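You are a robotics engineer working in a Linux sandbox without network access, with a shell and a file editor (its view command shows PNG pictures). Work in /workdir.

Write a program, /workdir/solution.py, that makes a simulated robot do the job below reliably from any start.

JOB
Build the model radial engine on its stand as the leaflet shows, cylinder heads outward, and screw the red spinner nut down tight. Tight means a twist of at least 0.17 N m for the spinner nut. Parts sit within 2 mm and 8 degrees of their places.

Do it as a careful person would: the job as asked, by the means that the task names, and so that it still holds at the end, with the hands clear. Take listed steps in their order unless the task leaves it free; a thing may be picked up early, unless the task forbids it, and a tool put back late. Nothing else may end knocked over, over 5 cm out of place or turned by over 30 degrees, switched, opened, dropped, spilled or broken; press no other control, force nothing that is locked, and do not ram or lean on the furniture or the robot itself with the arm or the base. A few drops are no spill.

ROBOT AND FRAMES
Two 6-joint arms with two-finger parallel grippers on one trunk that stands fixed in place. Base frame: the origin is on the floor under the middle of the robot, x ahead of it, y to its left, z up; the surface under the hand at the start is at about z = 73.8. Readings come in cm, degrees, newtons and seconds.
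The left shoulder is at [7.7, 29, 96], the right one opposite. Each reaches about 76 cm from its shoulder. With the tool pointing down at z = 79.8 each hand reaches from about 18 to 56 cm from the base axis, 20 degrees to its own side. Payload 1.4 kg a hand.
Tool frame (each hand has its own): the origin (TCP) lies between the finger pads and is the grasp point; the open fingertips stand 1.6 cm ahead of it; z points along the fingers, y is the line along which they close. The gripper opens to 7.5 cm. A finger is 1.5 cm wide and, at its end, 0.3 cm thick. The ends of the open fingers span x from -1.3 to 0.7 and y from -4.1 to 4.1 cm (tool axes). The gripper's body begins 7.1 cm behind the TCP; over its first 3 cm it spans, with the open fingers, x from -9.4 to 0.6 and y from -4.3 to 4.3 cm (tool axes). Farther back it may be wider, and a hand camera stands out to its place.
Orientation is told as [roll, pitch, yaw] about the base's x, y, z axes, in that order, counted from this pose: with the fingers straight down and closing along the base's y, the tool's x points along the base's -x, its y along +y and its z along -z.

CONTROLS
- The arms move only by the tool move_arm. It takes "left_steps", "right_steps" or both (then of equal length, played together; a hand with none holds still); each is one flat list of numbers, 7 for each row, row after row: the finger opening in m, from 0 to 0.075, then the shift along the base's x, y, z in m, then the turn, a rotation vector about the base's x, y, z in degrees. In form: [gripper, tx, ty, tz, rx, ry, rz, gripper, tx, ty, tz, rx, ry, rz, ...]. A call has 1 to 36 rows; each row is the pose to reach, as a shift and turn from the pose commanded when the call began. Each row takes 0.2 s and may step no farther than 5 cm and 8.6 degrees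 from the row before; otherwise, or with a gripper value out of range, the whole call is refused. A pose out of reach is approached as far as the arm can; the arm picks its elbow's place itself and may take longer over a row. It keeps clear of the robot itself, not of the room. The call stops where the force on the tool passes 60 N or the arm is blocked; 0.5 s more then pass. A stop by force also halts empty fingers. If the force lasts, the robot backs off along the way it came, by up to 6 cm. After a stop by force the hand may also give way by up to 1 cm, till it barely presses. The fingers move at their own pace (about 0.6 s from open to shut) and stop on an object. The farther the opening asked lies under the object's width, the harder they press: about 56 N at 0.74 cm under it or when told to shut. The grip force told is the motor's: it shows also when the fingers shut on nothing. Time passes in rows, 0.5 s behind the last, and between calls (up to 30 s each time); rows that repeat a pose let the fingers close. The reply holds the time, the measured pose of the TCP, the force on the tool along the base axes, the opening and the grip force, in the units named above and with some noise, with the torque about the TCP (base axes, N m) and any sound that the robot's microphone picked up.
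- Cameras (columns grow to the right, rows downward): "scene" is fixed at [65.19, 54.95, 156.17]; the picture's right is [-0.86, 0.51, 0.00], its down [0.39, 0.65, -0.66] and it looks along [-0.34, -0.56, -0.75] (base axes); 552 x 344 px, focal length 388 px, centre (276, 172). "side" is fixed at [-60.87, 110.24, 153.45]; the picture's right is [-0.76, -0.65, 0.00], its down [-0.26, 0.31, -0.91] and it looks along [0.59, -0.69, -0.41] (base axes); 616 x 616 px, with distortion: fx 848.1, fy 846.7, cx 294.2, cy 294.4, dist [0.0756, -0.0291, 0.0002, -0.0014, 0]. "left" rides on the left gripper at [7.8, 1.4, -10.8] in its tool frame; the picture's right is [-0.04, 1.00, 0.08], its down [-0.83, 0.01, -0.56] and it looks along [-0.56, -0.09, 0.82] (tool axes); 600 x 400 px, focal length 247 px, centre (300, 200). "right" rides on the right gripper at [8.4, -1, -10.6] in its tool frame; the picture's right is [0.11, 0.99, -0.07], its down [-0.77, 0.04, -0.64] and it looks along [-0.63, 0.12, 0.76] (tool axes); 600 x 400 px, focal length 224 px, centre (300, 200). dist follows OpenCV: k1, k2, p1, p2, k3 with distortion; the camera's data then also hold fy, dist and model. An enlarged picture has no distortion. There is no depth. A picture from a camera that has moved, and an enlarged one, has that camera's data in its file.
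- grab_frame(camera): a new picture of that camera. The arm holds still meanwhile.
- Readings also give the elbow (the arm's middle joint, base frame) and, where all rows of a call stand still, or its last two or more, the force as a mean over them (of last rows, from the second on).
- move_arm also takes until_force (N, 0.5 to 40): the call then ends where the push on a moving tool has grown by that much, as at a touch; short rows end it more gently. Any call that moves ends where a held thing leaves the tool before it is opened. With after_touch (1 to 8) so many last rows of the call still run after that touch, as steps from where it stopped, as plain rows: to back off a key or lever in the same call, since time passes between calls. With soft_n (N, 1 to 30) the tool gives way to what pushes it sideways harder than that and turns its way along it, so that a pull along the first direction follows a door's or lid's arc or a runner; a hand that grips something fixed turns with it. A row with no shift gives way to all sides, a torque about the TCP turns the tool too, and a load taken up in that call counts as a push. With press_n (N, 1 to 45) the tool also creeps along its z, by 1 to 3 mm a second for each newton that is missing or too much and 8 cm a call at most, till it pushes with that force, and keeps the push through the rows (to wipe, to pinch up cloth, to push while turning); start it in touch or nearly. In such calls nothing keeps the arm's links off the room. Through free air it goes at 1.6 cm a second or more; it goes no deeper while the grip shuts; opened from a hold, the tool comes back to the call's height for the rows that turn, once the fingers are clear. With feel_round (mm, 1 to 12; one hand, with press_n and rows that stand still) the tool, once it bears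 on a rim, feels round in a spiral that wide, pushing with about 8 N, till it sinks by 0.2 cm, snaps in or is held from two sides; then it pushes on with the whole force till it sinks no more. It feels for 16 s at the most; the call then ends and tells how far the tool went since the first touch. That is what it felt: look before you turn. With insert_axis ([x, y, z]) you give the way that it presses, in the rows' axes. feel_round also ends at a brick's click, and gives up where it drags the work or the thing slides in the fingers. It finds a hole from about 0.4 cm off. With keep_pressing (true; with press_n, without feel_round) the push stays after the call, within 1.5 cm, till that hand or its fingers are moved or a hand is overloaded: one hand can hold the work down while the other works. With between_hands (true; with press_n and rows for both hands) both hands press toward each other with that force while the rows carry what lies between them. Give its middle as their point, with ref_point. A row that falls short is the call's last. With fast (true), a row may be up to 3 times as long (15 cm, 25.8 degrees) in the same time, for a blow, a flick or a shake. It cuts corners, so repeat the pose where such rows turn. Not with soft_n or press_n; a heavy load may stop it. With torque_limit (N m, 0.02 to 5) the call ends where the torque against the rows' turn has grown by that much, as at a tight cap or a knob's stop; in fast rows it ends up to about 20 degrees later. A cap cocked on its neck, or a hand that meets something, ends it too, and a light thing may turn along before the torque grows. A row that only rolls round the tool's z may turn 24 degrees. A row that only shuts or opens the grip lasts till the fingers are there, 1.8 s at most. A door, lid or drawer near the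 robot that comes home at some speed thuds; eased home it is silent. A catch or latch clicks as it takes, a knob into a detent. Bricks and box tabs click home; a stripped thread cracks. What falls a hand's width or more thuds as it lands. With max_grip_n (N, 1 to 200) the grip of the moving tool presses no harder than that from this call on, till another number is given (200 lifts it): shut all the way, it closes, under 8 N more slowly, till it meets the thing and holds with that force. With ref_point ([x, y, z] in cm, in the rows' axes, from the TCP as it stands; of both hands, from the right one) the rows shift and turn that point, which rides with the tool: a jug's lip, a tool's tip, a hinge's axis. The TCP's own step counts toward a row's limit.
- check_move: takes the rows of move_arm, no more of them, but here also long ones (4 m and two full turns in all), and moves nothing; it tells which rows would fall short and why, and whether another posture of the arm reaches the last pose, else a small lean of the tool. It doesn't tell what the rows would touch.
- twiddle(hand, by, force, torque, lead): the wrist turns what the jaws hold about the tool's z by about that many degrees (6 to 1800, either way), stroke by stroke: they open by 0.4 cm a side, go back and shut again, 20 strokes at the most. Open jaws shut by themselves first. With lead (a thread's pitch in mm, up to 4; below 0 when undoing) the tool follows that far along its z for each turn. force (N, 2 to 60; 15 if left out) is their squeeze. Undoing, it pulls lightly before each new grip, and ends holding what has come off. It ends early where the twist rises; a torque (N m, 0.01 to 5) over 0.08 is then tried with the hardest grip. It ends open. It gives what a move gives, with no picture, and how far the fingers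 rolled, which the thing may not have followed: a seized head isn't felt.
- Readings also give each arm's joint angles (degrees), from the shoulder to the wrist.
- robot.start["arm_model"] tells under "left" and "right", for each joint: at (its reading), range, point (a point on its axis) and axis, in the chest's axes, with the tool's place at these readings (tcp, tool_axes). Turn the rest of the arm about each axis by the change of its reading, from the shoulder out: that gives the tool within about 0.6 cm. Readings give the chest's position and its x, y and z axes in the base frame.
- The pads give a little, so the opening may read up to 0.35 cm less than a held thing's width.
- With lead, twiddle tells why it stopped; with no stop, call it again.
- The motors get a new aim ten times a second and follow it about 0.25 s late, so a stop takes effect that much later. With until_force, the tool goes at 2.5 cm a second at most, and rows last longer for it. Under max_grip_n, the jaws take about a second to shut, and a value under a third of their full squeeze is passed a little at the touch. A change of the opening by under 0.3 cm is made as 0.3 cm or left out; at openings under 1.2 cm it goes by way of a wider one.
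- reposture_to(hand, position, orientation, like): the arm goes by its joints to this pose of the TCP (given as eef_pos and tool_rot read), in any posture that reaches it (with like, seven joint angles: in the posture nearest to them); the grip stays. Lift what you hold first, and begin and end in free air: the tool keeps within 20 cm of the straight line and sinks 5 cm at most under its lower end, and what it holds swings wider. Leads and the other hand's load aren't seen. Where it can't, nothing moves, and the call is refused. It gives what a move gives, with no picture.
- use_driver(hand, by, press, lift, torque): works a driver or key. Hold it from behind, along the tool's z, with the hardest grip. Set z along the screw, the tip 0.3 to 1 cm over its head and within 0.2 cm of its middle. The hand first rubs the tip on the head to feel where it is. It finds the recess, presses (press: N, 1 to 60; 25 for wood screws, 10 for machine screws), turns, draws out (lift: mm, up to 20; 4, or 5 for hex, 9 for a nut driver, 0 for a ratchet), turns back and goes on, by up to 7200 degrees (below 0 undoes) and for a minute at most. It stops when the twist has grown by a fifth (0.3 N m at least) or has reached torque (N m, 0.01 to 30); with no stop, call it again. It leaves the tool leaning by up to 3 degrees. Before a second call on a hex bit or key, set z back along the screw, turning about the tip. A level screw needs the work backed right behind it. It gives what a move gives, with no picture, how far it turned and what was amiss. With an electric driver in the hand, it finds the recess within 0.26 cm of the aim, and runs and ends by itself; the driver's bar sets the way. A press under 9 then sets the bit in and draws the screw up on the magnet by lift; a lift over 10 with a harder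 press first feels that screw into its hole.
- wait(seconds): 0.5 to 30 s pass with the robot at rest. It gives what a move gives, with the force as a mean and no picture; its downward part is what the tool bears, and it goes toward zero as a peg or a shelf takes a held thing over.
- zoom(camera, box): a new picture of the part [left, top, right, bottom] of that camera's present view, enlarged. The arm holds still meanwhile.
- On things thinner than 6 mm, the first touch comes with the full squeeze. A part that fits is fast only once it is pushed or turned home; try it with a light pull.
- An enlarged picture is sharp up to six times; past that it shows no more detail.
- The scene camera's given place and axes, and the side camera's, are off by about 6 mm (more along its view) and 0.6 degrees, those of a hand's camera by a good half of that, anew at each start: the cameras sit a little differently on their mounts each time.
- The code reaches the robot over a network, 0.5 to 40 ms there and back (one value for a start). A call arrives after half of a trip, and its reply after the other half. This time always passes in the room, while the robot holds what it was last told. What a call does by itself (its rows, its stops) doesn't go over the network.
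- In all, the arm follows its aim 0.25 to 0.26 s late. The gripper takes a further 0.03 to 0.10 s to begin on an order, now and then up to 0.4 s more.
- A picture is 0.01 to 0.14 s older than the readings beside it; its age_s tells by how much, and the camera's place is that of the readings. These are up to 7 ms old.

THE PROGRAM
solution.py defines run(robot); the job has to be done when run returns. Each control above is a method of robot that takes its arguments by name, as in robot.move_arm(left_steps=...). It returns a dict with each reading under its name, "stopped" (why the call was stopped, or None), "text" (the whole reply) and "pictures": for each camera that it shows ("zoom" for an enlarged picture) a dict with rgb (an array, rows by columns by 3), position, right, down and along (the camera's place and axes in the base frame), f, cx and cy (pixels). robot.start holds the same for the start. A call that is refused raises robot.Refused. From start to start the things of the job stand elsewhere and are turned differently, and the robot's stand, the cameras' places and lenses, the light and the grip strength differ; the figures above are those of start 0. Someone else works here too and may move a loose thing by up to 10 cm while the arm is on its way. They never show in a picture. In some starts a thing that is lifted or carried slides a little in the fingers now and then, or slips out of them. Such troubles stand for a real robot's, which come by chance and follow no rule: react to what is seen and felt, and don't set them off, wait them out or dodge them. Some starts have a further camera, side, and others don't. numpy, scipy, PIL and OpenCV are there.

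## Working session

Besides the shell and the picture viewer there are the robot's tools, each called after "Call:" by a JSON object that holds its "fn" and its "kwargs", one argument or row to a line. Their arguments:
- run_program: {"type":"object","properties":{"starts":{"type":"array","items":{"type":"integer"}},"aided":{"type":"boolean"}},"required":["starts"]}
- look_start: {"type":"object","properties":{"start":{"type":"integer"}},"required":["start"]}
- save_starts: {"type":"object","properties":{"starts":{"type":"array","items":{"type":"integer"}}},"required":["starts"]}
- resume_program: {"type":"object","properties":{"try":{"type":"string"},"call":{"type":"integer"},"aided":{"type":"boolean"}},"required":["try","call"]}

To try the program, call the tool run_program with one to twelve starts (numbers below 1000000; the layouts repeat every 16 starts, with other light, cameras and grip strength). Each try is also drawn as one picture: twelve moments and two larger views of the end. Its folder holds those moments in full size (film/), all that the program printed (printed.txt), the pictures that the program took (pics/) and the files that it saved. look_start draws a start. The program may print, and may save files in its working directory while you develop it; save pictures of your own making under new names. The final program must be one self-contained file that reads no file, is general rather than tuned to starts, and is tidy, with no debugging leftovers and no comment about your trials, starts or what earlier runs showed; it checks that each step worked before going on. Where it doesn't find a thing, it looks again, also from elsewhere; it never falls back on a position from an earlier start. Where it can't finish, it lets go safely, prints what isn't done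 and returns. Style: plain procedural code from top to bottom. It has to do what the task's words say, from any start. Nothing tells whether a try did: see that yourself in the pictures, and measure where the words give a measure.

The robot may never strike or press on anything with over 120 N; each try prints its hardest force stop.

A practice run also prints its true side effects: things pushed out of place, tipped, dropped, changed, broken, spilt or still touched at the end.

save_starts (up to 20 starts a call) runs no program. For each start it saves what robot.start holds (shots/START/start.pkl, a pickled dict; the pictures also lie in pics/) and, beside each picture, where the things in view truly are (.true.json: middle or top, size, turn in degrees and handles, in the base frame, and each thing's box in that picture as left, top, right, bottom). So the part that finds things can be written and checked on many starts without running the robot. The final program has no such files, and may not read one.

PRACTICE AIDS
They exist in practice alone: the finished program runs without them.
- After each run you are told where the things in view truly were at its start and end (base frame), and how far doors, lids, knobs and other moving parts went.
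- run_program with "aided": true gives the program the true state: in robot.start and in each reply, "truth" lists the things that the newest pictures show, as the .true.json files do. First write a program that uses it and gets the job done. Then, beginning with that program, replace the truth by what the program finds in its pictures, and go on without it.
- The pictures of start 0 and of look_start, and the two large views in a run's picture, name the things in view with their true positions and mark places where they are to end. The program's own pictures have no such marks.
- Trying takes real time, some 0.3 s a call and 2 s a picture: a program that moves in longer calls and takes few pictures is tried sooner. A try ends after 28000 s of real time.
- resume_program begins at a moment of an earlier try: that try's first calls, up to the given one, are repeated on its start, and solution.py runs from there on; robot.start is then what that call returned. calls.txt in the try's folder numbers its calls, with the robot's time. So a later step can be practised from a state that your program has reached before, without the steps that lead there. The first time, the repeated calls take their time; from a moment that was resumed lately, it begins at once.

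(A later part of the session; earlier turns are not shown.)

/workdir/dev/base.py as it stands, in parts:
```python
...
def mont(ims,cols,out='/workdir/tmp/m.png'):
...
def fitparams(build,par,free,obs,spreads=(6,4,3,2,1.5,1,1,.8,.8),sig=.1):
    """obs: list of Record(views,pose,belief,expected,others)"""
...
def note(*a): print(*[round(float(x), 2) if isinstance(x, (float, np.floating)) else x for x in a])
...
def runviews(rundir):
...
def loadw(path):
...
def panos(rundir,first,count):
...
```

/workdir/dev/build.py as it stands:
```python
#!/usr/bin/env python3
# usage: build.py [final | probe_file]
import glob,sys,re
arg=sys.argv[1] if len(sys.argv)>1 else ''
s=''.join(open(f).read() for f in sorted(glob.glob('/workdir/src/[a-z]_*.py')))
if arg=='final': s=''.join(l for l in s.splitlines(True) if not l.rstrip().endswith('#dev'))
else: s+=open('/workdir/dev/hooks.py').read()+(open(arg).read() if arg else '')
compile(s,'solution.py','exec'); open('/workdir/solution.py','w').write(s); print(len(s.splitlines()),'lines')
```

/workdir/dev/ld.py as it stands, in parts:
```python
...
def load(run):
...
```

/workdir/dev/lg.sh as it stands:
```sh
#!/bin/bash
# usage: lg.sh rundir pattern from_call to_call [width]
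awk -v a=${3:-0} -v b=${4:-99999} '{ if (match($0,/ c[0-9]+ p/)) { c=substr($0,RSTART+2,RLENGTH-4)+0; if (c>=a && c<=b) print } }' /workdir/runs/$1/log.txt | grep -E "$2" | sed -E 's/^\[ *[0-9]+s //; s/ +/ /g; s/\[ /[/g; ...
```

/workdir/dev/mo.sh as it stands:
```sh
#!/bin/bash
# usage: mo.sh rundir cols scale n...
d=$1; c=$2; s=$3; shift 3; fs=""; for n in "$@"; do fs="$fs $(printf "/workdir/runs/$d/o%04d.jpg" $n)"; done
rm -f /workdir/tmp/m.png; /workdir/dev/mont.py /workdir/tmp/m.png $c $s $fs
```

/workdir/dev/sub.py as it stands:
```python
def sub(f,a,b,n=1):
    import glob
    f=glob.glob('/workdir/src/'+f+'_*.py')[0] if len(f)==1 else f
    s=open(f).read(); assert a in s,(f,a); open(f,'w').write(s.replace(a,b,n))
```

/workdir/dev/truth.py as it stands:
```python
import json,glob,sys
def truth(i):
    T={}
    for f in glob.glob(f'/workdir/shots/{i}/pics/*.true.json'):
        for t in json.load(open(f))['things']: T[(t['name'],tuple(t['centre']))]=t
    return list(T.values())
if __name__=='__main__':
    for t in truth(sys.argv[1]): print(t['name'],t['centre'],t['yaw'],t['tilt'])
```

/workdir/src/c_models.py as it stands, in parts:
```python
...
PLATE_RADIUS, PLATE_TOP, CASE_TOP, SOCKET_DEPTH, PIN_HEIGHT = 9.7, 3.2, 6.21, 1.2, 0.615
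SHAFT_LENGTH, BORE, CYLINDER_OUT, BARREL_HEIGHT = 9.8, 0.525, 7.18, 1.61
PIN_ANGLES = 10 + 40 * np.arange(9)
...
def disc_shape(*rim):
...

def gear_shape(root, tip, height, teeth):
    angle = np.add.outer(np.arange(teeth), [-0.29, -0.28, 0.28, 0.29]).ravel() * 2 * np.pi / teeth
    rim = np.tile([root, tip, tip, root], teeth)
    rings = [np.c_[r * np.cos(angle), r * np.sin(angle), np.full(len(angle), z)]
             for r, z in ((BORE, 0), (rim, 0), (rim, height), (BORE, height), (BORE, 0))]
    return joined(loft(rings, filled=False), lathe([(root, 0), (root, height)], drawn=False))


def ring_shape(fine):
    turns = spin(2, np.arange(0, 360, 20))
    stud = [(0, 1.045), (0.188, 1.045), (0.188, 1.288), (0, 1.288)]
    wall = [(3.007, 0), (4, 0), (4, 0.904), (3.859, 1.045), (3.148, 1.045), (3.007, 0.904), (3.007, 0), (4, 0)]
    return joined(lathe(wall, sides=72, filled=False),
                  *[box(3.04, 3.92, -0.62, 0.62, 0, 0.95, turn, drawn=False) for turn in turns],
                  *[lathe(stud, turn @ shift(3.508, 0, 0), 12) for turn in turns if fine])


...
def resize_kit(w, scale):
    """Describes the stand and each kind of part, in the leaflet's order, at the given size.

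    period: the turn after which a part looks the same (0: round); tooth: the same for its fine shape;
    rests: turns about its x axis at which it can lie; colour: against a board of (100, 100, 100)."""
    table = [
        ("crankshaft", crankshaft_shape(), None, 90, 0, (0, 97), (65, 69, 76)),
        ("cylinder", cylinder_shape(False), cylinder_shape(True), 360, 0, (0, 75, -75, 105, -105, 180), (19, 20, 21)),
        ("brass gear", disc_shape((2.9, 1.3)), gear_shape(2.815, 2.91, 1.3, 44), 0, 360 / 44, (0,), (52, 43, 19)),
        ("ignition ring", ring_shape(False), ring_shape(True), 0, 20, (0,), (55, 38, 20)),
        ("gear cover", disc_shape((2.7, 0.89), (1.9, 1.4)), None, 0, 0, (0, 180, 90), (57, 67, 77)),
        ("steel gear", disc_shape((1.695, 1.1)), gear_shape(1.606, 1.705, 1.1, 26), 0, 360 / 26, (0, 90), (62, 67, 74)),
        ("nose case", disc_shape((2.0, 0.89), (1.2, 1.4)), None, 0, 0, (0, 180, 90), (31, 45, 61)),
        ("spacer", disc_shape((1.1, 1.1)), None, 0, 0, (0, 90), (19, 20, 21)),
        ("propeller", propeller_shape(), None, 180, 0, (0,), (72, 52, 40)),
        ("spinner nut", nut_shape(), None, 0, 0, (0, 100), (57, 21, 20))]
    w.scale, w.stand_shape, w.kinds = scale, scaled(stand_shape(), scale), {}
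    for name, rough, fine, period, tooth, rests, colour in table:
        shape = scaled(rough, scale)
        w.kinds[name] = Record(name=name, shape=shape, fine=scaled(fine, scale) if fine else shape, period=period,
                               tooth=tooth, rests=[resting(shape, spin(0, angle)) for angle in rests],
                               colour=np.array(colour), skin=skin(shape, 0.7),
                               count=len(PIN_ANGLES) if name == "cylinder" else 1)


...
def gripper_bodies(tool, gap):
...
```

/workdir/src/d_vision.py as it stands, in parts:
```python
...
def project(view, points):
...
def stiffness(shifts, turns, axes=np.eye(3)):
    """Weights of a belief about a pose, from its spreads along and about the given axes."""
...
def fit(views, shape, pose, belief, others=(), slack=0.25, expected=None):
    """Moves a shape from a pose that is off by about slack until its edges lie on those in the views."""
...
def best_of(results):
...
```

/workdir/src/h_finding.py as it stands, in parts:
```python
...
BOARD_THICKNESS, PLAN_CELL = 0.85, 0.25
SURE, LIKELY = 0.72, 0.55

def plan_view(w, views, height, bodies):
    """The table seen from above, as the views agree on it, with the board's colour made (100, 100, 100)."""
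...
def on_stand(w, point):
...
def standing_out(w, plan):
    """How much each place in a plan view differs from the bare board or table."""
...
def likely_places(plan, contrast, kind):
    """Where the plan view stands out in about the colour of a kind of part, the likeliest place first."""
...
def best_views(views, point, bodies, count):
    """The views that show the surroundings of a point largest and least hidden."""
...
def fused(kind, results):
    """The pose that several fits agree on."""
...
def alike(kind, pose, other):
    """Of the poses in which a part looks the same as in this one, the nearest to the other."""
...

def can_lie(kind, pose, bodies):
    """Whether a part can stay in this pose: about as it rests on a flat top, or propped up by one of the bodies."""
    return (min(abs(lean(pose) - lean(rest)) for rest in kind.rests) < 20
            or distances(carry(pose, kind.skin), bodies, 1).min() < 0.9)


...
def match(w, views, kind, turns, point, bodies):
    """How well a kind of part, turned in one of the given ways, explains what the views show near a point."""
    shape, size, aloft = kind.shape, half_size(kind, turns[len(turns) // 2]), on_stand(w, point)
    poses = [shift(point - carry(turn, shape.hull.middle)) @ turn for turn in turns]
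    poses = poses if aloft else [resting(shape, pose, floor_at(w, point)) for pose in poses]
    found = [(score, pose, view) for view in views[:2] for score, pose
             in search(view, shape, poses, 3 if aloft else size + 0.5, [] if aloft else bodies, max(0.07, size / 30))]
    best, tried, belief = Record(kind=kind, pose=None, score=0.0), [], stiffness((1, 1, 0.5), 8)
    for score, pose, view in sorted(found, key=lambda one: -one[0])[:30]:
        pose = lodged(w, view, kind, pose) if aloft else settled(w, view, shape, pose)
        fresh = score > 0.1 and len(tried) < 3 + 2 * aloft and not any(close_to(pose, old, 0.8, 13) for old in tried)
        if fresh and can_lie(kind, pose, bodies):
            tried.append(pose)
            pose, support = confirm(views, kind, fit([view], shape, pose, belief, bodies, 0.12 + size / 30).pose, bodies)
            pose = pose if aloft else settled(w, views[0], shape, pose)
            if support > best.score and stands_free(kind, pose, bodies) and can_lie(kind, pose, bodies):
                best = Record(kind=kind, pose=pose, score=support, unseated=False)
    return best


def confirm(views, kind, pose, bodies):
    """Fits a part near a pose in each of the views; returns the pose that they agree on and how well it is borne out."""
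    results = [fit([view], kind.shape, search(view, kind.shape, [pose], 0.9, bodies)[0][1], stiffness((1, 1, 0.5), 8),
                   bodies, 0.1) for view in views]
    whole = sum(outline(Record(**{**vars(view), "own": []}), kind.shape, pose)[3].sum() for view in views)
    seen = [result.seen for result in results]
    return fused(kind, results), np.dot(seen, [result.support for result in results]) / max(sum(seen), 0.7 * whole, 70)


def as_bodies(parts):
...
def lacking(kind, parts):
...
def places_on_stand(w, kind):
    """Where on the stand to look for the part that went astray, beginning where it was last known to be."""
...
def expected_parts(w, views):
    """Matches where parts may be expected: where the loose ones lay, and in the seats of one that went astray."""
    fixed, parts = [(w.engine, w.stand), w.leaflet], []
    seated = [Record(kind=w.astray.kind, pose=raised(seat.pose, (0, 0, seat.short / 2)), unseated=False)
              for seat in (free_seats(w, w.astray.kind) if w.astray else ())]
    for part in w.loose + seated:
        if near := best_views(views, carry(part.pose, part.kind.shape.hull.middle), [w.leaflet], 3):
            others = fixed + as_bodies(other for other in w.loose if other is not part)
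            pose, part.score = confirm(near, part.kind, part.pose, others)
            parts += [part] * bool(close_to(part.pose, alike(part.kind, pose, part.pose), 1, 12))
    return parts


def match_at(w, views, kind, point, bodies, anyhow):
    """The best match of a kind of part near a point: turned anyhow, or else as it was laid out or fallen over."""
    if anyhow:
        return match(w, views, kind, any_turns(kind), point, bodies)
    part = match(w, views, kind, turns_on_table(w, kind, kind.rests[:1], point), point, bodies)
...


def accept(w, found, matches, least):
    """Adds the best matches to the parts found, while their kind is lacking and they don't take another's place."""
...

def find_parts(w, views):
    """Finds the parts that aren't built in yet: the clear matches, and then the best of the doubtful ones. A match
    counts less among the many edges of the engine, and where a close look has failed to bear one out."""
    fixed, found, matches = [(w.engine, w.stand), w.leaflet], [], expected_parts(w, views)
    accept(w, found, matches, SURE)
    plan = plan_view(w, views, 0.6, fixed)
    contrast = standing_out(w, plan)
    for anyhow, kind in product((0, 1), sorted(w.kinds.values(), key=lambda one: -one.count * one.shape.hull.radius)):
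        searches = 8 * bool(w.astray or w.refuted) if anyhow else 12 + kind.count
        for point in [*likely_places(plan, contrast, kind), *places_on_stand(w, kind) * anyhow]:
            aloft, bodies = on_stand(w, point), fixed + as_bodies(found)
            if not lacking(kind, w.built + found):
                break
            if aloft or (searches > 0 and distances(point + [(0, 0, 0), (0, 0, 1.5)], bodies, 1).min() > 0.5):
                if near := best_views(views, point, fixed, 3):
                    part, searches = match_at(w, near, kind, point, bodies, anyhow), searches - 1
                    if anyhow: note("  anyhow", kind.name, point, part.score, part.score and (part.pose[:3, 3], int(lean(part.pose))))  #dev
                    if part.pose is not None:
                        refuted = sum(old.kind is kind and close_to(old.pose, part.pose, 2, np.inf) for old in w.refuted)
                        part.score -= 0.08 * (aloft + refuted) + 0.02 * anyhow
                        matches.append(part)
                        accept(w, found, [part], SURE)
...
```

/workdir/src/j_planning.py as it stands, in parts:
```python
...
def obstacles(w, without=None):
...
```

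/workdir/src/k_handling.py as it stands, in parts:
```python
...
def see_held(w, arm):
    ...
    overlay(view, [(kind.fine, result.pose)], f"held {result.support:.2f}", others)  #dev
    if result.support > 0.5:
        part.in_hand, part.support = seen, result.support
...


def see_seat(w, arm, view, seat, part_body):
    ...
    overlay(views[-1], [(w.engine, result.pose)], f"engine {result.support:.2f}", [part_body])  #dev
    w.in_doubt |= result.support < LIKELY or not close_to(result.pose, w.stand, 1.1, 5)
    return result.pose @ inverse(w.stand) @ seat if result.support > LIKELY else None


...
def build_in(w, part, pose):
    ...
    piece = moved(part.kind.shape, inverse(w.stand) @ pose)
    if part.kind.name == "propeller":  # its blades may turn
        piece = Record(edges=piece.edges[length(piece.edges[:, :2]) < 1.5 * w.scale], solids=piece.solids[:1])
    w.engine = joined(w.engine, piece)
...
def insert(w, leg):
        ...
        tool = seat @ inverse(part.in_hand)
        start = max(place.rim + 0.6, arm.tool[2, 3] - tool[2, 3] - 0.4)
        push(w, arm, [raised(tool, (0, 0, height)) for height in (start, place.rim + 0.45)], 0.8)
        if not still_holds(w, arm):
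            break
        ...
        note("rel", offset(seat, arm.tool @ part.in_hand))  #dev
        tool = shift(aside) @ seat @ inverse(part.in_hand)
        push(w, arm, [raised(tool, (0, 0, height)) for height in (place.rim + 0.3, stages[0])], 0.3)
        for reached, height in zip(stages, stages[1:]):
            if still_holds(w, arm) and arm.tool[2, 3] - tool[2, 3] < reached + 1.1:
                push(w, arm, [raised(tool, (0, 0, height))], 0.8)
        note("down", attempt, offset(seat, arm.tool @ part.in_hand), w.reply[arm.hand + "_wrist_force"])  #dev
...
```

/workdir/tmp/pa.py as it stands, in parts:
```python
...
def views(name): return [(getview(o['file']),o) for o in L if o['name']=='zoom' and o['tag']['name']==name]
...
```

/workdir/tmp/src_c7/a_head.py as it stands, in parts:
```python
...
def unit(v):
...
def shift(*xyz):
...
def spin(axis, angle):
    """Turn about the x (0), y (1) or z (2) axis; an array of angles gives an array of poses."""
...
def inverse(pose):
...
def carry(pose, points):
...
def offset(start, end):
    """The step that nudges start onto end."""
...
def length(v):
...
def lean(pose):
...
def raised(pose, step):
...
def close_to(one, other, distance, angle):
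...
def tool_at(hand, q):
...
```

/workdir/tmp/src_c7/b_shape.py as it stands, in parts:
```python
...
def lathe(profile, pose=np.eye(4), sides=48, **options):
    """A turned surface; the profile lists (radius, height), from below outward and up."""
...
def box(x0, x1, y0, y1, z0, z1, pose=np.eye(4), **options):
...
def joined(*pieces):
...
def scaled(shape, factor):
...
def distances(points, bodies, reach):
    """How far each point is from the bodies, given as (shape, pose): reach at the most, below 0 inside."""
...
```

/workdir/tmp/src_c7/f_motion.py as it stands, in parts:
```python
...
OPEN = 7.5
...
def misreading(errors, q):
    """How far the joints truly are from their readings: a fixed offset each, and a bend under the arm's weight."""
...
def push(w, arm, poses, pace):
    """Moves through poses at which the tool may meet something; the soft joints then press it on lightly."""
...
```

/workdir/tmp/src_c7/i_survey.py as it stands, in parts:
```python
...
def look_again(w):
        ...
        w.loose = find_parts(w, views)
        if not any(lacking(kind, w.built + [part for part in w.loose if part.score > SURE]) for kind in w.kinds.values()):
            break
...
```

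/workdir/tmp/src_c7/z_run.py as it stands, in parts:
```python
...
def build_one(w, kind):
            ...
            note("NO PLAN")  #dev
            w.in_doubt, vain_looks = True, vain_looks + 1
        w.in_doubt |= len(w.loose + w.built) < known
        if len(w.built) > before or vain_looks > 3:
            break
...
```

View /workdir/tmp/m.png

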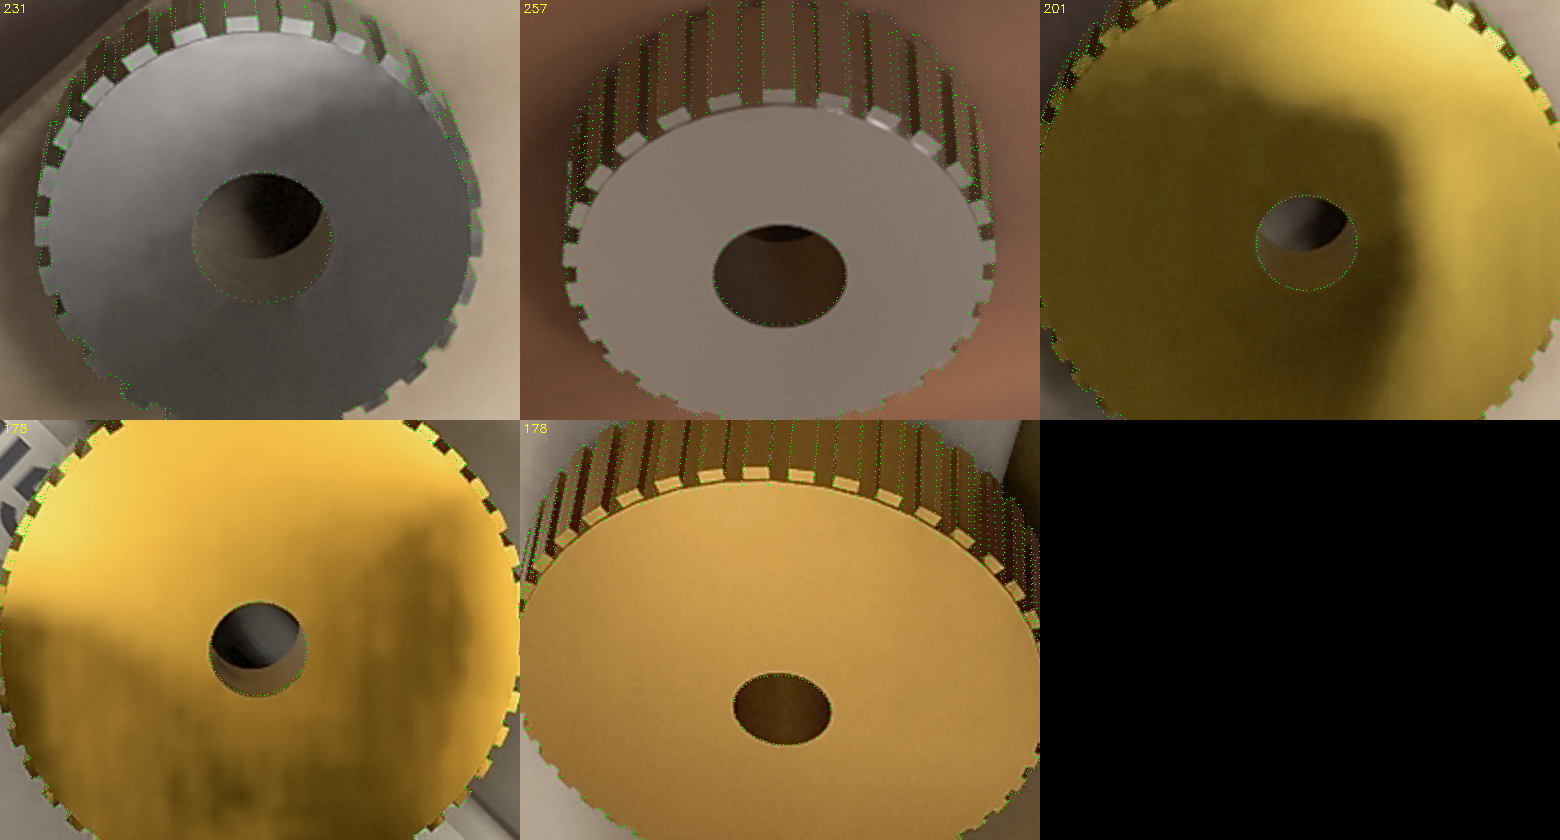

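```bash
cd /workdir && cat > tmp/g2.py <<'E'
exec(open('/workdir/dev/base.py').read())
name=sys.argv[1]+' gear'; N={'steel gear':26,'brass gear':44}[name]
def gear(R,tip,H,hw,z0,z1,bore):
    teeth=[box(R-.03,tip,-hw,hw,z0,z1,t) for t in spin(2,np.arange(N)*360/N)]
    return joined(lathe([(bore,0),(R,0),(R,H),(bore,H),(bore,0)],sides=72),*teeth)
par={'steel gear':dict(R=1.6,tip=1.705,H=1.1,hw=.115,z0=.04,z1=1.05,bore=.525),'brass gear':dict(R=2.81,tip=2.91,H=1.3,hw=.115,z0=.04,z1=1.25,bore=.525)}[name]
w=Record(); resize_kit(w,1.0); k=w.kinds[name]; k.fine=gear(**par)
O=[]
for o in [o for o in pickle.load(open('tmp/seated.pkl','rb')) if o.kind==name][::3]:
    o.view.smoothed={}; B=stiffness((.03,.03,.008),(.2,.2,5)); oth=[(o.engine,np.eye(4))]
    r=best_of(fit([o.view],k.fine,o.goal@t,B,oth,.03) for t in spin(2,np.arange(6)/6*360/N))
    O.append(Record(views=[o.view],pose=r.pose,expected=alike(k,o.goal,r.pose),belief=B,others=oth))
for o in [o for o in pickle.load(open('tmp/gears.pkl','rb')) if o.kind==name][::2]:
    o.view.smoothed={}; B=stiffness(.5,3)
    r=best_of(fit([o.view],k.fine,o.pose@t,B,[],.05) for t in spin(2,np.arange(6)/6*360/N))
    O.append(Record(views=[o.view],pose=r.pose,expected=r.pose,belief=B,others=[]))
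p=fitparams(gear,par,list(par),O,spreads=(2,1.5,1,1,.8,.8),sig=.05)
k.fine=gear(**p)
print(np.array([fit(o.views,k.fine,o.pose,o.belief,o.others,.03).support for o in O]).round(2))
def rough(R,H,z0,bore): return joined(lathe([(bore,z0),(R,z0),(R,H),(bore,H),(bore,z0)]))
for R in (p['R'],(p['R']+p['tip'])/2,p['tip']):
    for nm,sh in (('plain',rough(R,p['H'],0,p['bore'])),('cone',joined(lathe([(BORE,0),(p['tip'],0),(R,p['H']),(BORE,p['H']),(BORE,0)])))):
        rs=[fit(o.views,sh,o.pose,stiffness(.3,3),o.others,.12) for o in O]
        al=[offset(o.pose,r.pose)[:3]@unit(o.pose[:3,3]-o.views[0].pose[:3,3]) for o,r in zip(O,rs)]
        print(nm,round(R,3),np.mean([r.support for r in rs]).round(3),np.median(al).round(2),np.std(al).round(2))
E
export OMP_NUM_THREADS=1 OPENBLAS_NUM_THREADS=1; python3 tmp/g2.py steel > tmp/o0.txt 2>&1 & python3 tmp/g2.py brass > tmp/o1.txt 2>&1; wait; cat tmp/o0.txt tmp/o1.txt
```

```text
R=1.609,tip=1.708,H=1.106,hw=0.116,z0=0.047,z1=1.053,bore=0.529
sd 
[0.76 0.74 0.57 0.72 0.82 0.75 0.61 0.68 0.82 0.79 0.72 0.75 0.82 0.74 0.71 0.71 0.83 0.79 0.78 0.78 0.7  0.7  0.81]
plain 1.609 0.658 -0.33 0.28
cone 1.609 0.693 0.02 0.07
plain 1.659 0.661 -0.27 0.29
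cone 1.659 0.668 0.18 0.21
plain 1.708 0.666 0.05 0.24
cone 1.708 0.666 0.05 0.23
R=2.837,tip=2.935,H=1.309,hw=0.116,z0=0.055,z1=1.252,bore=0.535
sd 
[0.71 0.72 0.71 0.72 0.84 0.65 0.72 0.63 0.81 0.78 0.72 0.68 0.8  0.59 0.69 0.68 0.73 0.78 0.69 0.71 0.61 0.68 0.72 0.79]
plain 2.837 0.682 -0.46 0.23
cone 2.837 0.677 0.01 0.25
plain 2.886 0.701 -0.21 0.21
cone 2.886 0.682 0.05 0.22
plain 2.935 0.699 0.05 0.18
cone 2.935 0.696 0.06 0.18
```

```bash
cd /workdir && cat > tmp/e.py <<'E'
exec(open('dev/sub.py').read())
s=open('src/c_models.py').read()
a=s.index('def gear_shape'); b=s.index('def ring_shape')
s=s[:a]+'''def gear_shape(root, height, teeth):
    return joined(disc_shape((root, height)), *[box(root - 0.03, root + 0.1, -0.116, 0.116, 0.05, height - 0.055, turn)
                                                for turn in spin(2, np.arange(teeth) * 360 / teeth)])


'''+s[b:]
s=s.replace('gear_shape(2.815, 2.91, 1.3, 44)','gear_shape(2.833, 1.308, 44)').replace('gear_shape(1.606, 1.705, 1.1, 26)','gear_shape(1.609, 1.106, 26)').replace('9.8, 0.525,','9.8, 0.528,')
open('src/c_models.py','w').write(s)
E
python3 tmp/e.py; cat >> dev/base.py <<'E'
def survey_views(run):
    cp=min(int(os.path.basename(f)[1:-4]) for f in glob.glob(f'/workdir/runs/{run}/w*.pkl')); w=loadw(f'{run}/w{cp}'); V=runviews(run); out=[]; n=1
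    while n<54:
        if np.allclose(V[n].pose,V[n+1].pose): out+=panos(run,n,1); n+=6
        else: n+=1
    for v in out:
        tool=tool_at(v.hand,v.readings+misreading(w.arms[v.hand].errors,v.readings)); v.pose,v.own=tool@w.arms[v.hand].mount,gripper_bodies(tool,OPEN)
    return w,out
E
cat > tmp/g3.py <<'E'
exec(open('/workdir/dev/base.py').read())
R={}
for d in sorted(glob.glob('runs/02[67]_*')):
    w,V=survey_views(d[5:]); fixed=[(w.engine,w.stand),w.leaflet]
    for name,root,H in (('steel gear',1.609,1.106),('brass gear',2.833,1.308)):
        p=[p for p in w.loose if p.kind.name==name][0]; near=best_views(V,p.pose[:3,3],fixed,3)
        for lo,hi in ((.09,.09),(.06,.06),(.1,0),(.1,.05),(.06,.03),(.03,.06)):
            k=Record(**vars(p.kind)); k.shape=scaled(joined(lathe([(BORE,0),(root+lo,0),(root+hi,H),(BORE,H),(BORE,0)])),w.scale)
            R.setdefault((name,lo,hi),[]).append(confirm(near,k,p.pose,obstacles(w,p)[1:])[1])
    for p in w.loose: R.setdefault(p.kind.name,[]).append(p.score)
for k,v in R.items(): print(k,np.mean(v).round(3),np.min(v).round(2))
E
python3 tmp/g3.py
```

```text
Traceback (most recent call last):
  File "/workdir/tmp/g3.py", line 6, in <module>
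    p=[p for p in w.loose if p.kind.name==name][0]; near=best_views(V,p.pose[:3,3],fixed,3)
      ~~~~~~~~~~~~~~~~~~~~~~~~~~~~~~~~~~~~~~~~~^^^
IndexError: list index out of range
```

```bash
cd /workdir && sed -i "s/        p=\[p for p in w.loose if p.kind.name==name\]\[0\];/        if not any(p.kind.name==name for p in w.loose): print(d,'lacks',name); continue\n        p=[p for p in w.loose if p.kind.name==name][0];/" tmp/g3.py && python3 tmp/g3.py
```

```text
runs/027_start49 lacks steel gear
('steel gear', 0.09, 0.09) 0.736 0.58
('steel gear', 0.06, 0.06) 0.72 0.5
('steel gear', 0.1, 0) 0.681 0.48
('steel gear', 0.1, 0.05) 0.714 0.5
('steel gear', 0.06, 0.03) 0.705 0.49
('steel gear', 0.03, 0.06) 0.721 0.49
('brass gear', 0.09, 0.09) 0.747 0.69
('brass gear', 0.06, 0.06) 0.747 0.69
('brass gear', 0.1, 0) 0.692 0.64
('brass gear', 0.1, 0.05) 0.729 0.68
('brass gear', 0.06, 0.03) 0.732 0.68
('brass gear', 0.03, 0.06) 0.749 0.69
cylinder 0.802 0.74
propeller 0.919 0.9
crankshaft 0.782 0.74
ignition ring 0.859 0.73
brass gear 0.747 0.68
gear cover 0.879 0.81
nose case 0.924 0.9
spinner nut 0.906 0.86
spacer 0.913 0.89
steel gear 0.743 0.64
```

```bash
cd /workdir && cat > tmp/e.py <<'E'
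exec(open('dev/sub.py').read())
sub('h','''def can_lie(kind, pose, bodies):
    """Whether a part can stay in this pose: about as it rests on a flat top, or propped up by one of the bodies."""
    return (min(abs(lean(pose) - lean(rest)) for rest in kind.rests) < 20
            or distances(carry(pose, kind.skin), bodies, 1).min() < 0.9)
''','''def can_lie(kind, pose, bodies=()):
    """Whether a part can stay in this pose: about as it rests on a flat top, or propped up by one of the bodies."""
    return (min(abs(lean(pose) - lean(rest)) for rest in kind.rests) < 20
            or distances(carry(pose, kind.skin), bodies, 1).min() < 0.9)


def doubt(w, kind, pose):
    """A match counts less among the many edges of engine or leaflet, askew, and where one came to nothing before."""
    middle = carry(pose, kind.shape.hull.middle)
    x, y, _ = carry(inverse(w.leaflet[1]), middle)
    refuted = sum(old.kind is kind and length(old.pose[:3, 3] - pose[:3, 3]) < 2 for old in w.refuted)
    return np.dot((0.06, 0.12, 0.04, 0.08), (on_stand(w, middle), x > -3 and abs(y) < 27, not can_lie(kind, pose), refuted))
''')
sub('h','confirm(views, kind, fit(','confirm(w, views, kind, fit(')
sub('h','def confirm(views,','def confirm(w, views,')
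sub('h','confirm(near, part.kind','confirm(w, near, part.kind')
sub('h','''    seen = [result.seen for result in results]
    return fused(kind, results), np.dot(seen, [result.support for result in results]) / max(sum(seen), 0.7 * whole, 70)''',
'''    pose, seen = fused(kind, results), [result.seen for result in results]
    support = np.dot(seen, [result.support for result in results]) / max(sum(seen), 0.7 * whole, 70)
    return pose, support - doubt(w, kind, pose)''')
s=open('src/h_finding.py').read()
a=s.index('def find_parts')
s=s[:a]+'''def find_parts(w, views):
    """Finds the parts that aren't built in yet: the clear matches first, then the best of the doubtful ones. Parts that
    lie askew are looked for last, and only after a mishap."""
    fixed, found, matches = [(w.engine, w.stand), w.leaflet], [], expected_parts(w, views)
    plan = plan_view(w, views, 0.6, fixed)
    contrast = standing_out(w, plan)
    for askew, kind in product((0, 1), sorted(w.kinds.values(), key=lambda one: -one.count * one.shape.hull.radius)):
        accept(w, found, matches, SURE - 0.06 * askew)
        searches = 8 * bool(w.astray or w.refuted) if askew else 20 + kind.count
        for point in [*likely_places(plan, contrast, kind), *places_on_stand(w, kind) * askew]:
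            bodies = fixed + as_bodies(found)
            vacant = searches > 0 and distances(point + [(0, 0, 0), (0, 0, 1.5)], bodies, 1).min() > 0.5
            if lacking(kind, w.built + found) and (vacant or on_stand(w, point)):
                if near := best_views(views, point, fixed, 3):
                    matches.append(match_at(w, near, kind, point, bodies, askew))
                    accept(w, found, matches[-1:], SURE)
                    searches -= 1
    note("  doubtful", [(g.kind.name[:8], round(float(g.score), 2), *g.pose[:3, 3].round().tolist()) for g in matches if SURE > g.score > 0.55])  #dev
    accept(w, found, matches, LIKELY)
    return found
'''
s=s.replace('bodies, anyhow):','bodies, askew):').replace('    if anyhow:\n','    if askew:\n')
open('src/h_finding.py','w').write(s)
sub('i','if part.score > SURE])','if part.score > SURE - 0.05])')
sub('z','''            w.in_doubt, vain_looks = True, vain_looks + 1
''','''            w.in_doubt, vain_looks = True, vain_looks + 1
            w.refuted += [part for part in w.loose if part.kind is kind]
''')
E
python3 tmp/e.py; cat > tmp/g4.py <<'E'
exec(open('/workdir/dev/base.py').read())
w,V=survey_views('027_start49'); tr=np.array([24.9,-39.8,75.3]); k=w.kinds['steel gear']
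fixed=[(w.engine,w.stand),w.leaflet]; bodies=fixed+as_bodies(w.loose)
plan=plan_view(w,V,.6,fixed); c=standing_out(w,plan)
P=likely_places(plan,c,k); P=np.array([p for p in P if distances(p + [(0, 0, 0), (0, 0, 1.5)], bodies, 1).min() >= 0.5]); d=length(P[:,:2]-tr[:2]); print(len(P),P[:14,:2].round().tolist())
for i in np.flatnonzero(d<4):
    r=match_at(w,best_views(V,P[i],fixed,3),k,P[i],bodies,0); print(i,P[i],r.score,r.score and r.pose[:3,3])
ims=[np.clip(plan.image[::-1,::-1,::-1]*1.8,0,255).astype('uint8'),cv2.cvtColor(np.clip(c[::-1,::-1]*170,0,255).astype('uint8'),8)]
for v in best_views(V,tr,fixed,2):
    px=project(v,tr); ims.append(cv2.getRectSubPix(np.ascontiguousarray(v.rgb[:,:,::-1]),(360,270),(float(px[0]),float(px[1]))))
mont(ims,2)
E
python3 tmp/g4.py
```

```text
83 [[66.0, -31.0], [56.0, 19.0], [48.0, -48.0], [42.0, -21.0], [36.0, -44.0], [48.0, -43.0], [37.0, -34.0], [38.0, -22.0], [35.0, -17.0], [35.0, -2.0], [32.0, -11.0], [40.0, 2.0], [44.0, 1.0], [62.0, 6.0]]
18 [ 24.042 -43.546  75.439] 0.4626678154933883 [ 23.674 -42.939  76.023]
20 [ 25.343 -40.146  75.439] 0.6885514264206006 [ 24.974 -39.528  74.839]
```

View /workdir/tmp/m.png

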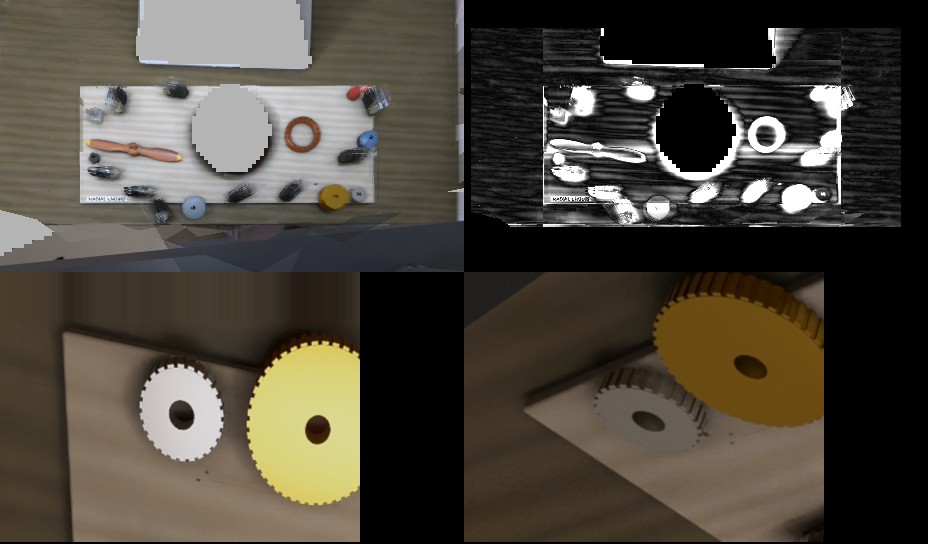

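```bash
cd /workdir && cat > tmp/e.py <<'E'
exec(open('dev/sub.py').read())
sub('h','''    for askew, kind in product((0, 1), sorted(w.kinds.values(), key=lambda one: -one.count * one.shape.hull.radius)):
        accept(w, found, matches, SURE - 0.06 * askew)
        searches = 8 * bool(w.astray or w.refuted) if askew else 20 + kind.count
''','''    rounds = [(SURE, 10, False), (FAIRLY_SURE, 40, False)] + [(FAIRLY_SURE, 8, True)] * bool(w.astray or w.refuted)
    kinds = sorted(w.kinds.values(), key=lambda kind: -kind.count * kind.shape.hull.radius)
    for (least, searches, askew), kind in product(rounds, kinds):
        accept(w, found, matches, least)
''')
sub('h','''                    searches -= 1
''','''                    searches -= matches[-1].score < SURE
''')
sub('h','SURE, LIKELY = 0.72, 0.55','SURE, FAIRLY_SURE, LIKELY = 0.72, 0.665, 0.55')
sub('i','SURE - 0.05','FAIRLY_SURE')
E
python3 tmp/e.py; python3 dev/build.py; sh dev/mo.sh 027_start11 3 0.85 228 229 230 238 239 307; cp tmp/m.png tmp/m1.png; sh dev/mo.sh 027_start70 3 0.85 261 262 263; sh dev/lg.sh 027_start11 'plan|rel|down|held|tight' 535 590 140
```

```text
2135 lines
c543 p225] held [0.73] 518 [0. -0.01 -0.04 0.16 -0.15 0.59] gap 2.52 
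c545 p226] held [0.73] 517 [0.05 0. -0.04 -0.09 0.2 -0.02] gap 2.52 
c548 p228] held [0.79] 510 [0.03 0.04 -0.09 -1.02 -0.64 0.28] gap 2.52 
c549 p229] rel [0.3 -0.29 2.18 -0.28 -2.08 0.65]
c550 p229] down 0 [0.03 -0.52 1.65 -1.89 -0.21 -0.34] [-4.1, 2.5, 9.1]
c551 p230] held [0.69] 1834 [-0.25 0.07 -0.03 -2.29 -6.47 1.14] gap 2.52 SLID
c555 p232] held [0.7] 1857 [0.01 -0.01 -0.02 -0.04 -0.12 -0.07] gap 2.52 
c558 p234] held [0.7] 1866 [-0.02 0. 0. 0.04 -0.27 0.03] gap 2.52 
c559 p235] rel [0.34 -0.34 2.2 -0.72 -0.62 -0.38]
c560 p235] down 0 [0.25 -0.4 1.92 -1.25 -0.4 0.07] [0.3, 2.0, 9.2]
c561 p236] held [0.72] 1926 [-0.08 0.01 -0.03 -0.3 -2.62 0.09] gap 2.52 
c564 p238] held [0.72] 1958 [-0.05 0.01 -0.02 -0.27 -1.51 0.19] gap 2.52 
c568 p240] held [0.7] 1966 [-0.06 0.02 0.05 -0.61 -0.25 0.1] gap 2.52 
c571 p240] plan cylinder 10 [41.93 14.45] [('r', 1.9, 19), ('r', 2.4, 19)] 
c580 p242] held [0.75] 2186 [-0.04 -0.32 -0.05 11.67 -1.55 -0.29] gap 2.52 
c582 p243] held [0.76] 2164 [0. 0.01 -0.01 -0.21 0.02 -0.03] gap 2.52 
c585 p243] plan cylinder 8 [41.72 -5.55] [('r', 1.7, 19), ('r', 2.4, 19)] 
```

View /workdir/tmp/m1.png

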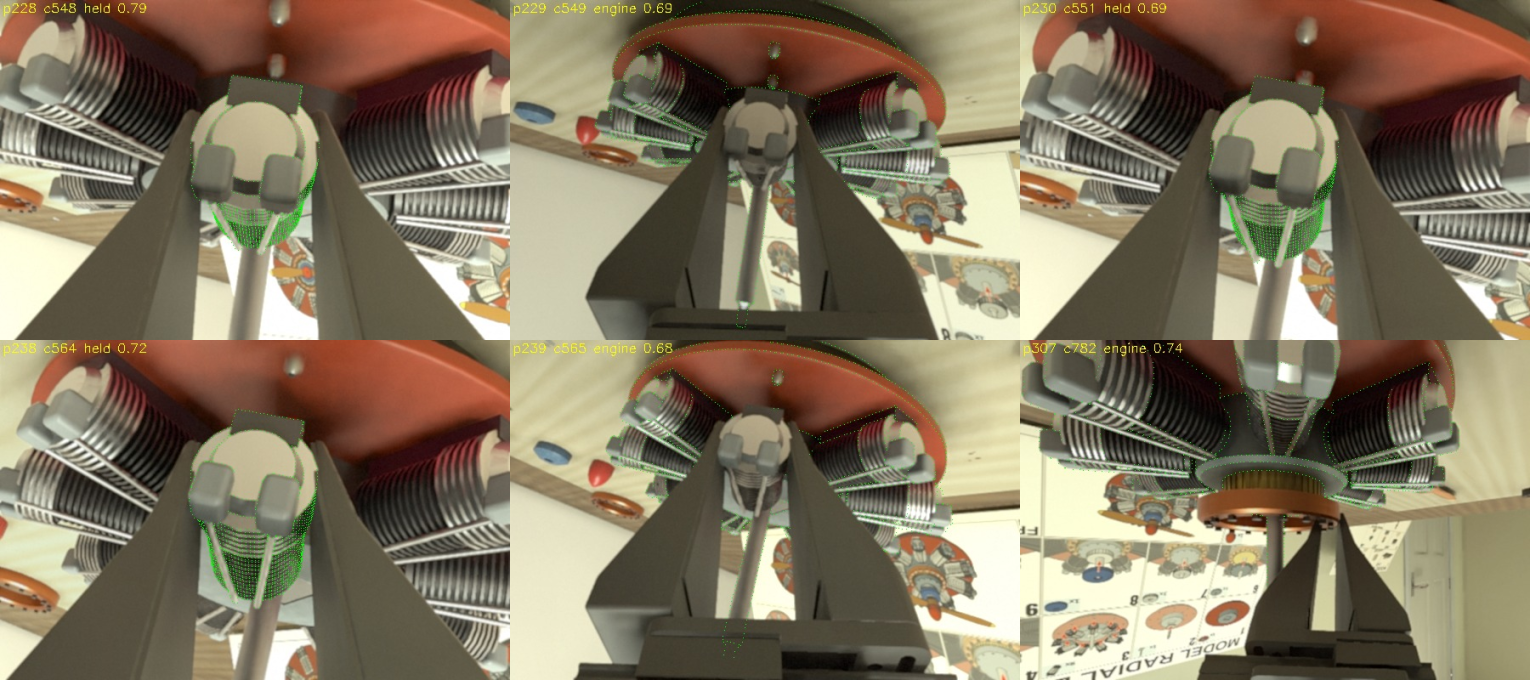

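View /workdir/tmp/m.png

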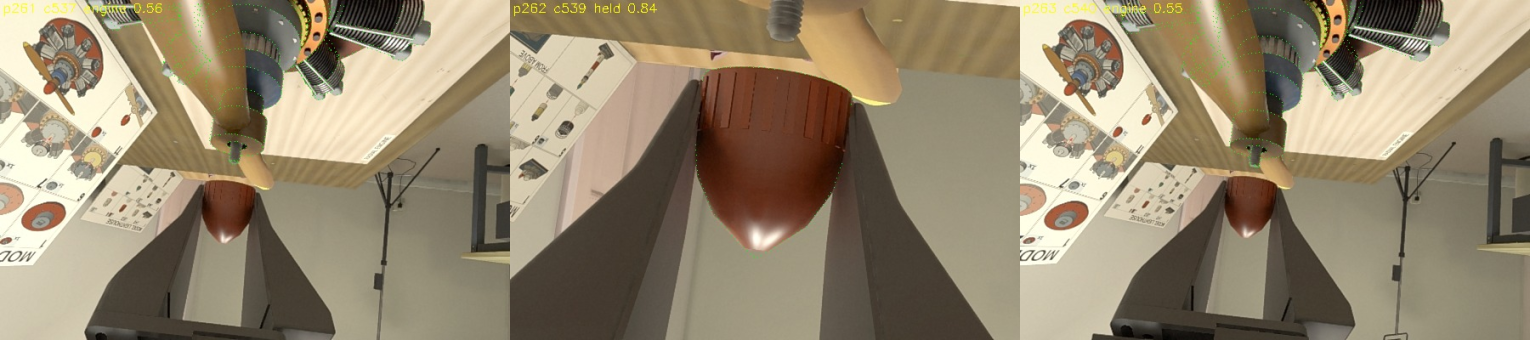

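```bash
cd /workdir && cat > tmp/e.py <<'E'
exec(open('dev/sub.py').read())
sub('k','''        start = max(place.rim + 0.6, arm.tool[2, 3] - tool[2, 3] - 0.4)
        push(w, arm, [raised(tool, (0, 0, height)) for height in (start, place.rim + 0.45)], 0.8)
''','''        start = np.clip(arm.tool[2, 3] - tool[2, 3] + 0.4, place.rim + 0.6, place.above + 0.8)
        wide = 0.4 * seat[:2, 0] * (part.kind.name == "cylinder" and start > place.rim + 1)  # of the crankcase's edge
        steps = (*wide, start), (*wide, min(start, place.rim + 1.2)), (0, 0, place.rim + 0.45)
        push(w, arm, [raised(tool, step) for step in steps], 0.8)
''')
sub('k','''        tool = shift(aside) @ seat @ inverse(part.in_hand)
''','''        tool = shift(aside) @ seat @ inverse(part.in_hand)
        if arm.tool[2, 3] - tool[2, 3] > place.rim + 1.3:
            note("STUCK HIGH")  #dev
            continue
''')
sub('k','''    if part.kind.name == "propeller":  # its blades may turn
        piece = Record(edges=piece.edges[length(piece.edges[:, :2]) < 1.5 * w.scale], solids=piece.solids[:1])''',
'''    if part.kind.name == "propeller":  # its blades may turn
        piece.edges = piece.edges[length(piece.edges[:, :2]) < 1.5 * w.scale]''')
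sub('k','''    w.in_doubt |= result.support < LIKELY or not close_to(result.pose, w.stand, 1.1, 5)
    return result.pose @ inverse(w.stand) @ seat if result.support > LIKELY else None''',
'''    shown = result.support > (FAINT if close_to(result.pose, w.stand, 0.6, 3) else LIKELY)
    w.in_doubt |= not (shown and close_to(result.pose, w.stand, 1.1, 5))
    return result.pose @ inverse(w.stand) @ seat if shown else None''')
sub('k','result.support > 0.5:','result.support > FAINT:')
sub('h','SURE, FAIRLY_SURE, LIKELY = 0.72, 0.665, 0.55','SURE, FAIRLY_SURE, LIKELY, FAINT = 0.72, 0.665, 0.55, 0.5')
E
python3 tmp/e.py; python3 dev/build.py; cat tmp/ring.py; python3 tmp/ring.py $(cd runs; echo 027_*) | tail -30; sh dev/lg.sh 027_start67 '.' 978 1006 150 | grep -v checkp | head -14;  grep -B4 -A3 "BAD GRIP" runs/027_start69/log.txt | cut -c1-150
```

```text
2141 lines
exec(open('/workdir/dev/base.py').read())
import re
for run in sys.argv[1:]:
    log=open(f'runs/{run}/log.txt').read().splitlines()
    cp=[(int(m[1]),int(m[2]),int(m[3])) for l in log if (m:=re.search(r' p(\d+)\] ==== checkpoint (\d+) built (\d+)',l))]
    V=runviews(run); out=[]
    eng=[int(m[1]) for l in log if (m:=re.search(r' p(\d+)\] engine',l))]
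    for k,(p,c,n) in enumerate(cp):
        if n<12: continue
        w=loadw(f'{run}/w{c}'); ring=w.built[11]
        E=joined(w.stand_shape,*[moved(q.kind.shape,inverse(w.stand)@q.pose) for q in w.built if q is not ring and q.kind.name!='propeller'])
        ns=[e for e in eng if p<=e<(cp[k+1][0] if k+1<len(cp) else 9999)]
        for e in (ns[-9:] if k==len(cp)-1 else []):
            v=withpic(run,V[e]); r=fit([v],E,w.stand,stiffness(.3,.5),[(ring.kind.shape,ring.pose)],.25)
            seat=r.pose@inverse(w.stand)@ring.pose
            m=measure(v,ring.kind,seat,stiffness((.3,.3,.05),(.5,.5,4)),[(E,r.pose)],.12)
            out.append(f'{n}:{offset(seat,m.pose)[0]:.2f},{offset(seat,m.pose)[1]:.2f}')
    print(run,' '.join(out))
027_start11 17:-0.05,0.01 17:-0.05,0.03 17:-0.07,0.01 17:-0.06,0.01 17:-0.05,0.02 17:-0.06,0.01 17:-0.05,0.01 17:-0.02,0.02 17:-0.01,0.03
027_start49 17:0.01,-0.04 17:0.00,-0.05 17:0.01,-0.04 17:0.01,-0.04 17:0.01,-0.04 17:0.01,-0.05 17:0.01,-0.04 17:0.01,-0.05 17:0.01,-0.05
027_start57 17:-0.02,-0.04 17:-0.02,-0.04 17:-0.02,-0.04 17:-0.02,-0.03 17:-0.02,-0.04 17:-0.02,-0.03 17:-0.02,-0.04 17:-0.02,-0.04 17:-0.01,-0.04
027_start67 17:-0.10,-0.03 17:-0.10,-0.03 17:-0.09,-0.03 17:-0.10,-0.03 17:-0.09,-0.03 17:-0.09,-0.03 17:-0.09,-0.03 17:-0.10,-0.03 17:-0.10,-0.02
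027_start69 17:0.05,-0.08 17:0.06,-0.09 17:0.05,-0.09 17:0.06,-0.08 17:0.06,-0.09 17:0.05,-0.09 17:0.05,-0.09 17:0.06,-0.09 17:0.06,-0.09
027_start70 17:0.05,-0.08 17:0.04,-0.07 17:0.04,-0.06 17:0.05,-0.05 17:0.03,-0.01 17:0.05,-0.04 17:0.06,-0.06 17:0.08,-0.01 17:0.07,-0.06
027_start77 17:-0.04,0.05 17:-0.04,0.05 17:-0.04,0.05 17:-0.04,0.05 17:-0.03,0.06 17:-0.04,0.04 17:-0.04,0.04 17:-0.04,0.05 17:-0.03,0.04
027_start84 17:-0.02,-0.00 17:-0.03,0.00 17:-0.03,-0.00 17:-0.03,-0.00 17:-0.02,-0.00 17:-0.03,0.00 17:-0.03,0.00 17:-0.03,0.01 17:-0.03,0.01
c978 p624] engine 0.69 6506 [0.16 0.34 -0.09 0.01 -0.1 -0.1] 
c978 p624] RELEASED 0.81 328
c978 p624] sits? nose case [-0.04 -0.01 0.14 -0.09 -0.57 0.] along -0.14 across 0.04
c978 p624] plan spacer 4 [49.65 19.2] [('l', 0.3, 0), ('l', 0.3, 0), ('r', 0.2, 7), ('r', 0.5, 7)] 
c982 p625] lying spacer 0.85 [0.26 -0.41 0.16 -0.09 0.68 0.] lean 0.68 z 0.16
c986 p625] shut 3.31 2.23 [0.35 -0.21 2.7 0.09 -0.58 0.32]
c986 p625] BAD GRIP 3.31
c989 p626] lying spacer 0.84 [-0.15 0.11 -0.01 0.02 0.9 -0.] lean 0.9 z 0.15
c989 p626] plan spacer 4 [49.76 18.9] [('l', 0.3, 0), ('l', 0.3, 0), ('r', 0.2, 7), ('r', 0.5, 7)] 
c993 p627] lying spacer 0.81 [0.03 -0.18 -0.09 0.75 0.43 0.] lean 0.87 z 0.06
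c997 p627] at [0.14 -0.09 -0.01 -0.11 -0.72 -0.41]
c998 p627] shut 2.12 2.23 [0.15 -0.07 0. -0.11 -0.72 -0.41]
c1000 p628] held [0.73] 361 [0.1 0.01 -0.03 1.12 -0.55 0.01] gap 2.12 
c1002 p629] held [0.75] 356 [-0.03 -0.01 0.06 0.41 0.05 0.] gap 2.12 
[ 776s c399 p194] ==== checkpoint 399 built 11
[ 776s c399 p194] plan ignition ring 7 [ 51.77 -27.18] [('r', 0.6, 22), ('r', 1.1, 22)]   
[ 782s c402 p195] lying ignition ring 0.88 [-0.43 -0.07  0.14 -0.51  0.36 -0.  ] lean 0.63 z 0.14
[ 785s c406 p195] shut 2.15 1.01 [-0.42  0.01  2.24 -0.04  0.55  0.  ]
[ 785s c406 p195] BAD GRIP 2.15
[ 788s c409 p196] lying ignition ring 0.89 [ 0.01  0.11  0.06 -0.42  0.32  0.  ] lean 0.53 z 0.21
[ 788s c409 p196] ==== checkpoint 409 built 11
[ 788s c409 p196] plan ignition ring 19 [ 51.35 -27.13] [('r', 0.8, 22), ('r', 1.2, 22)]   
```

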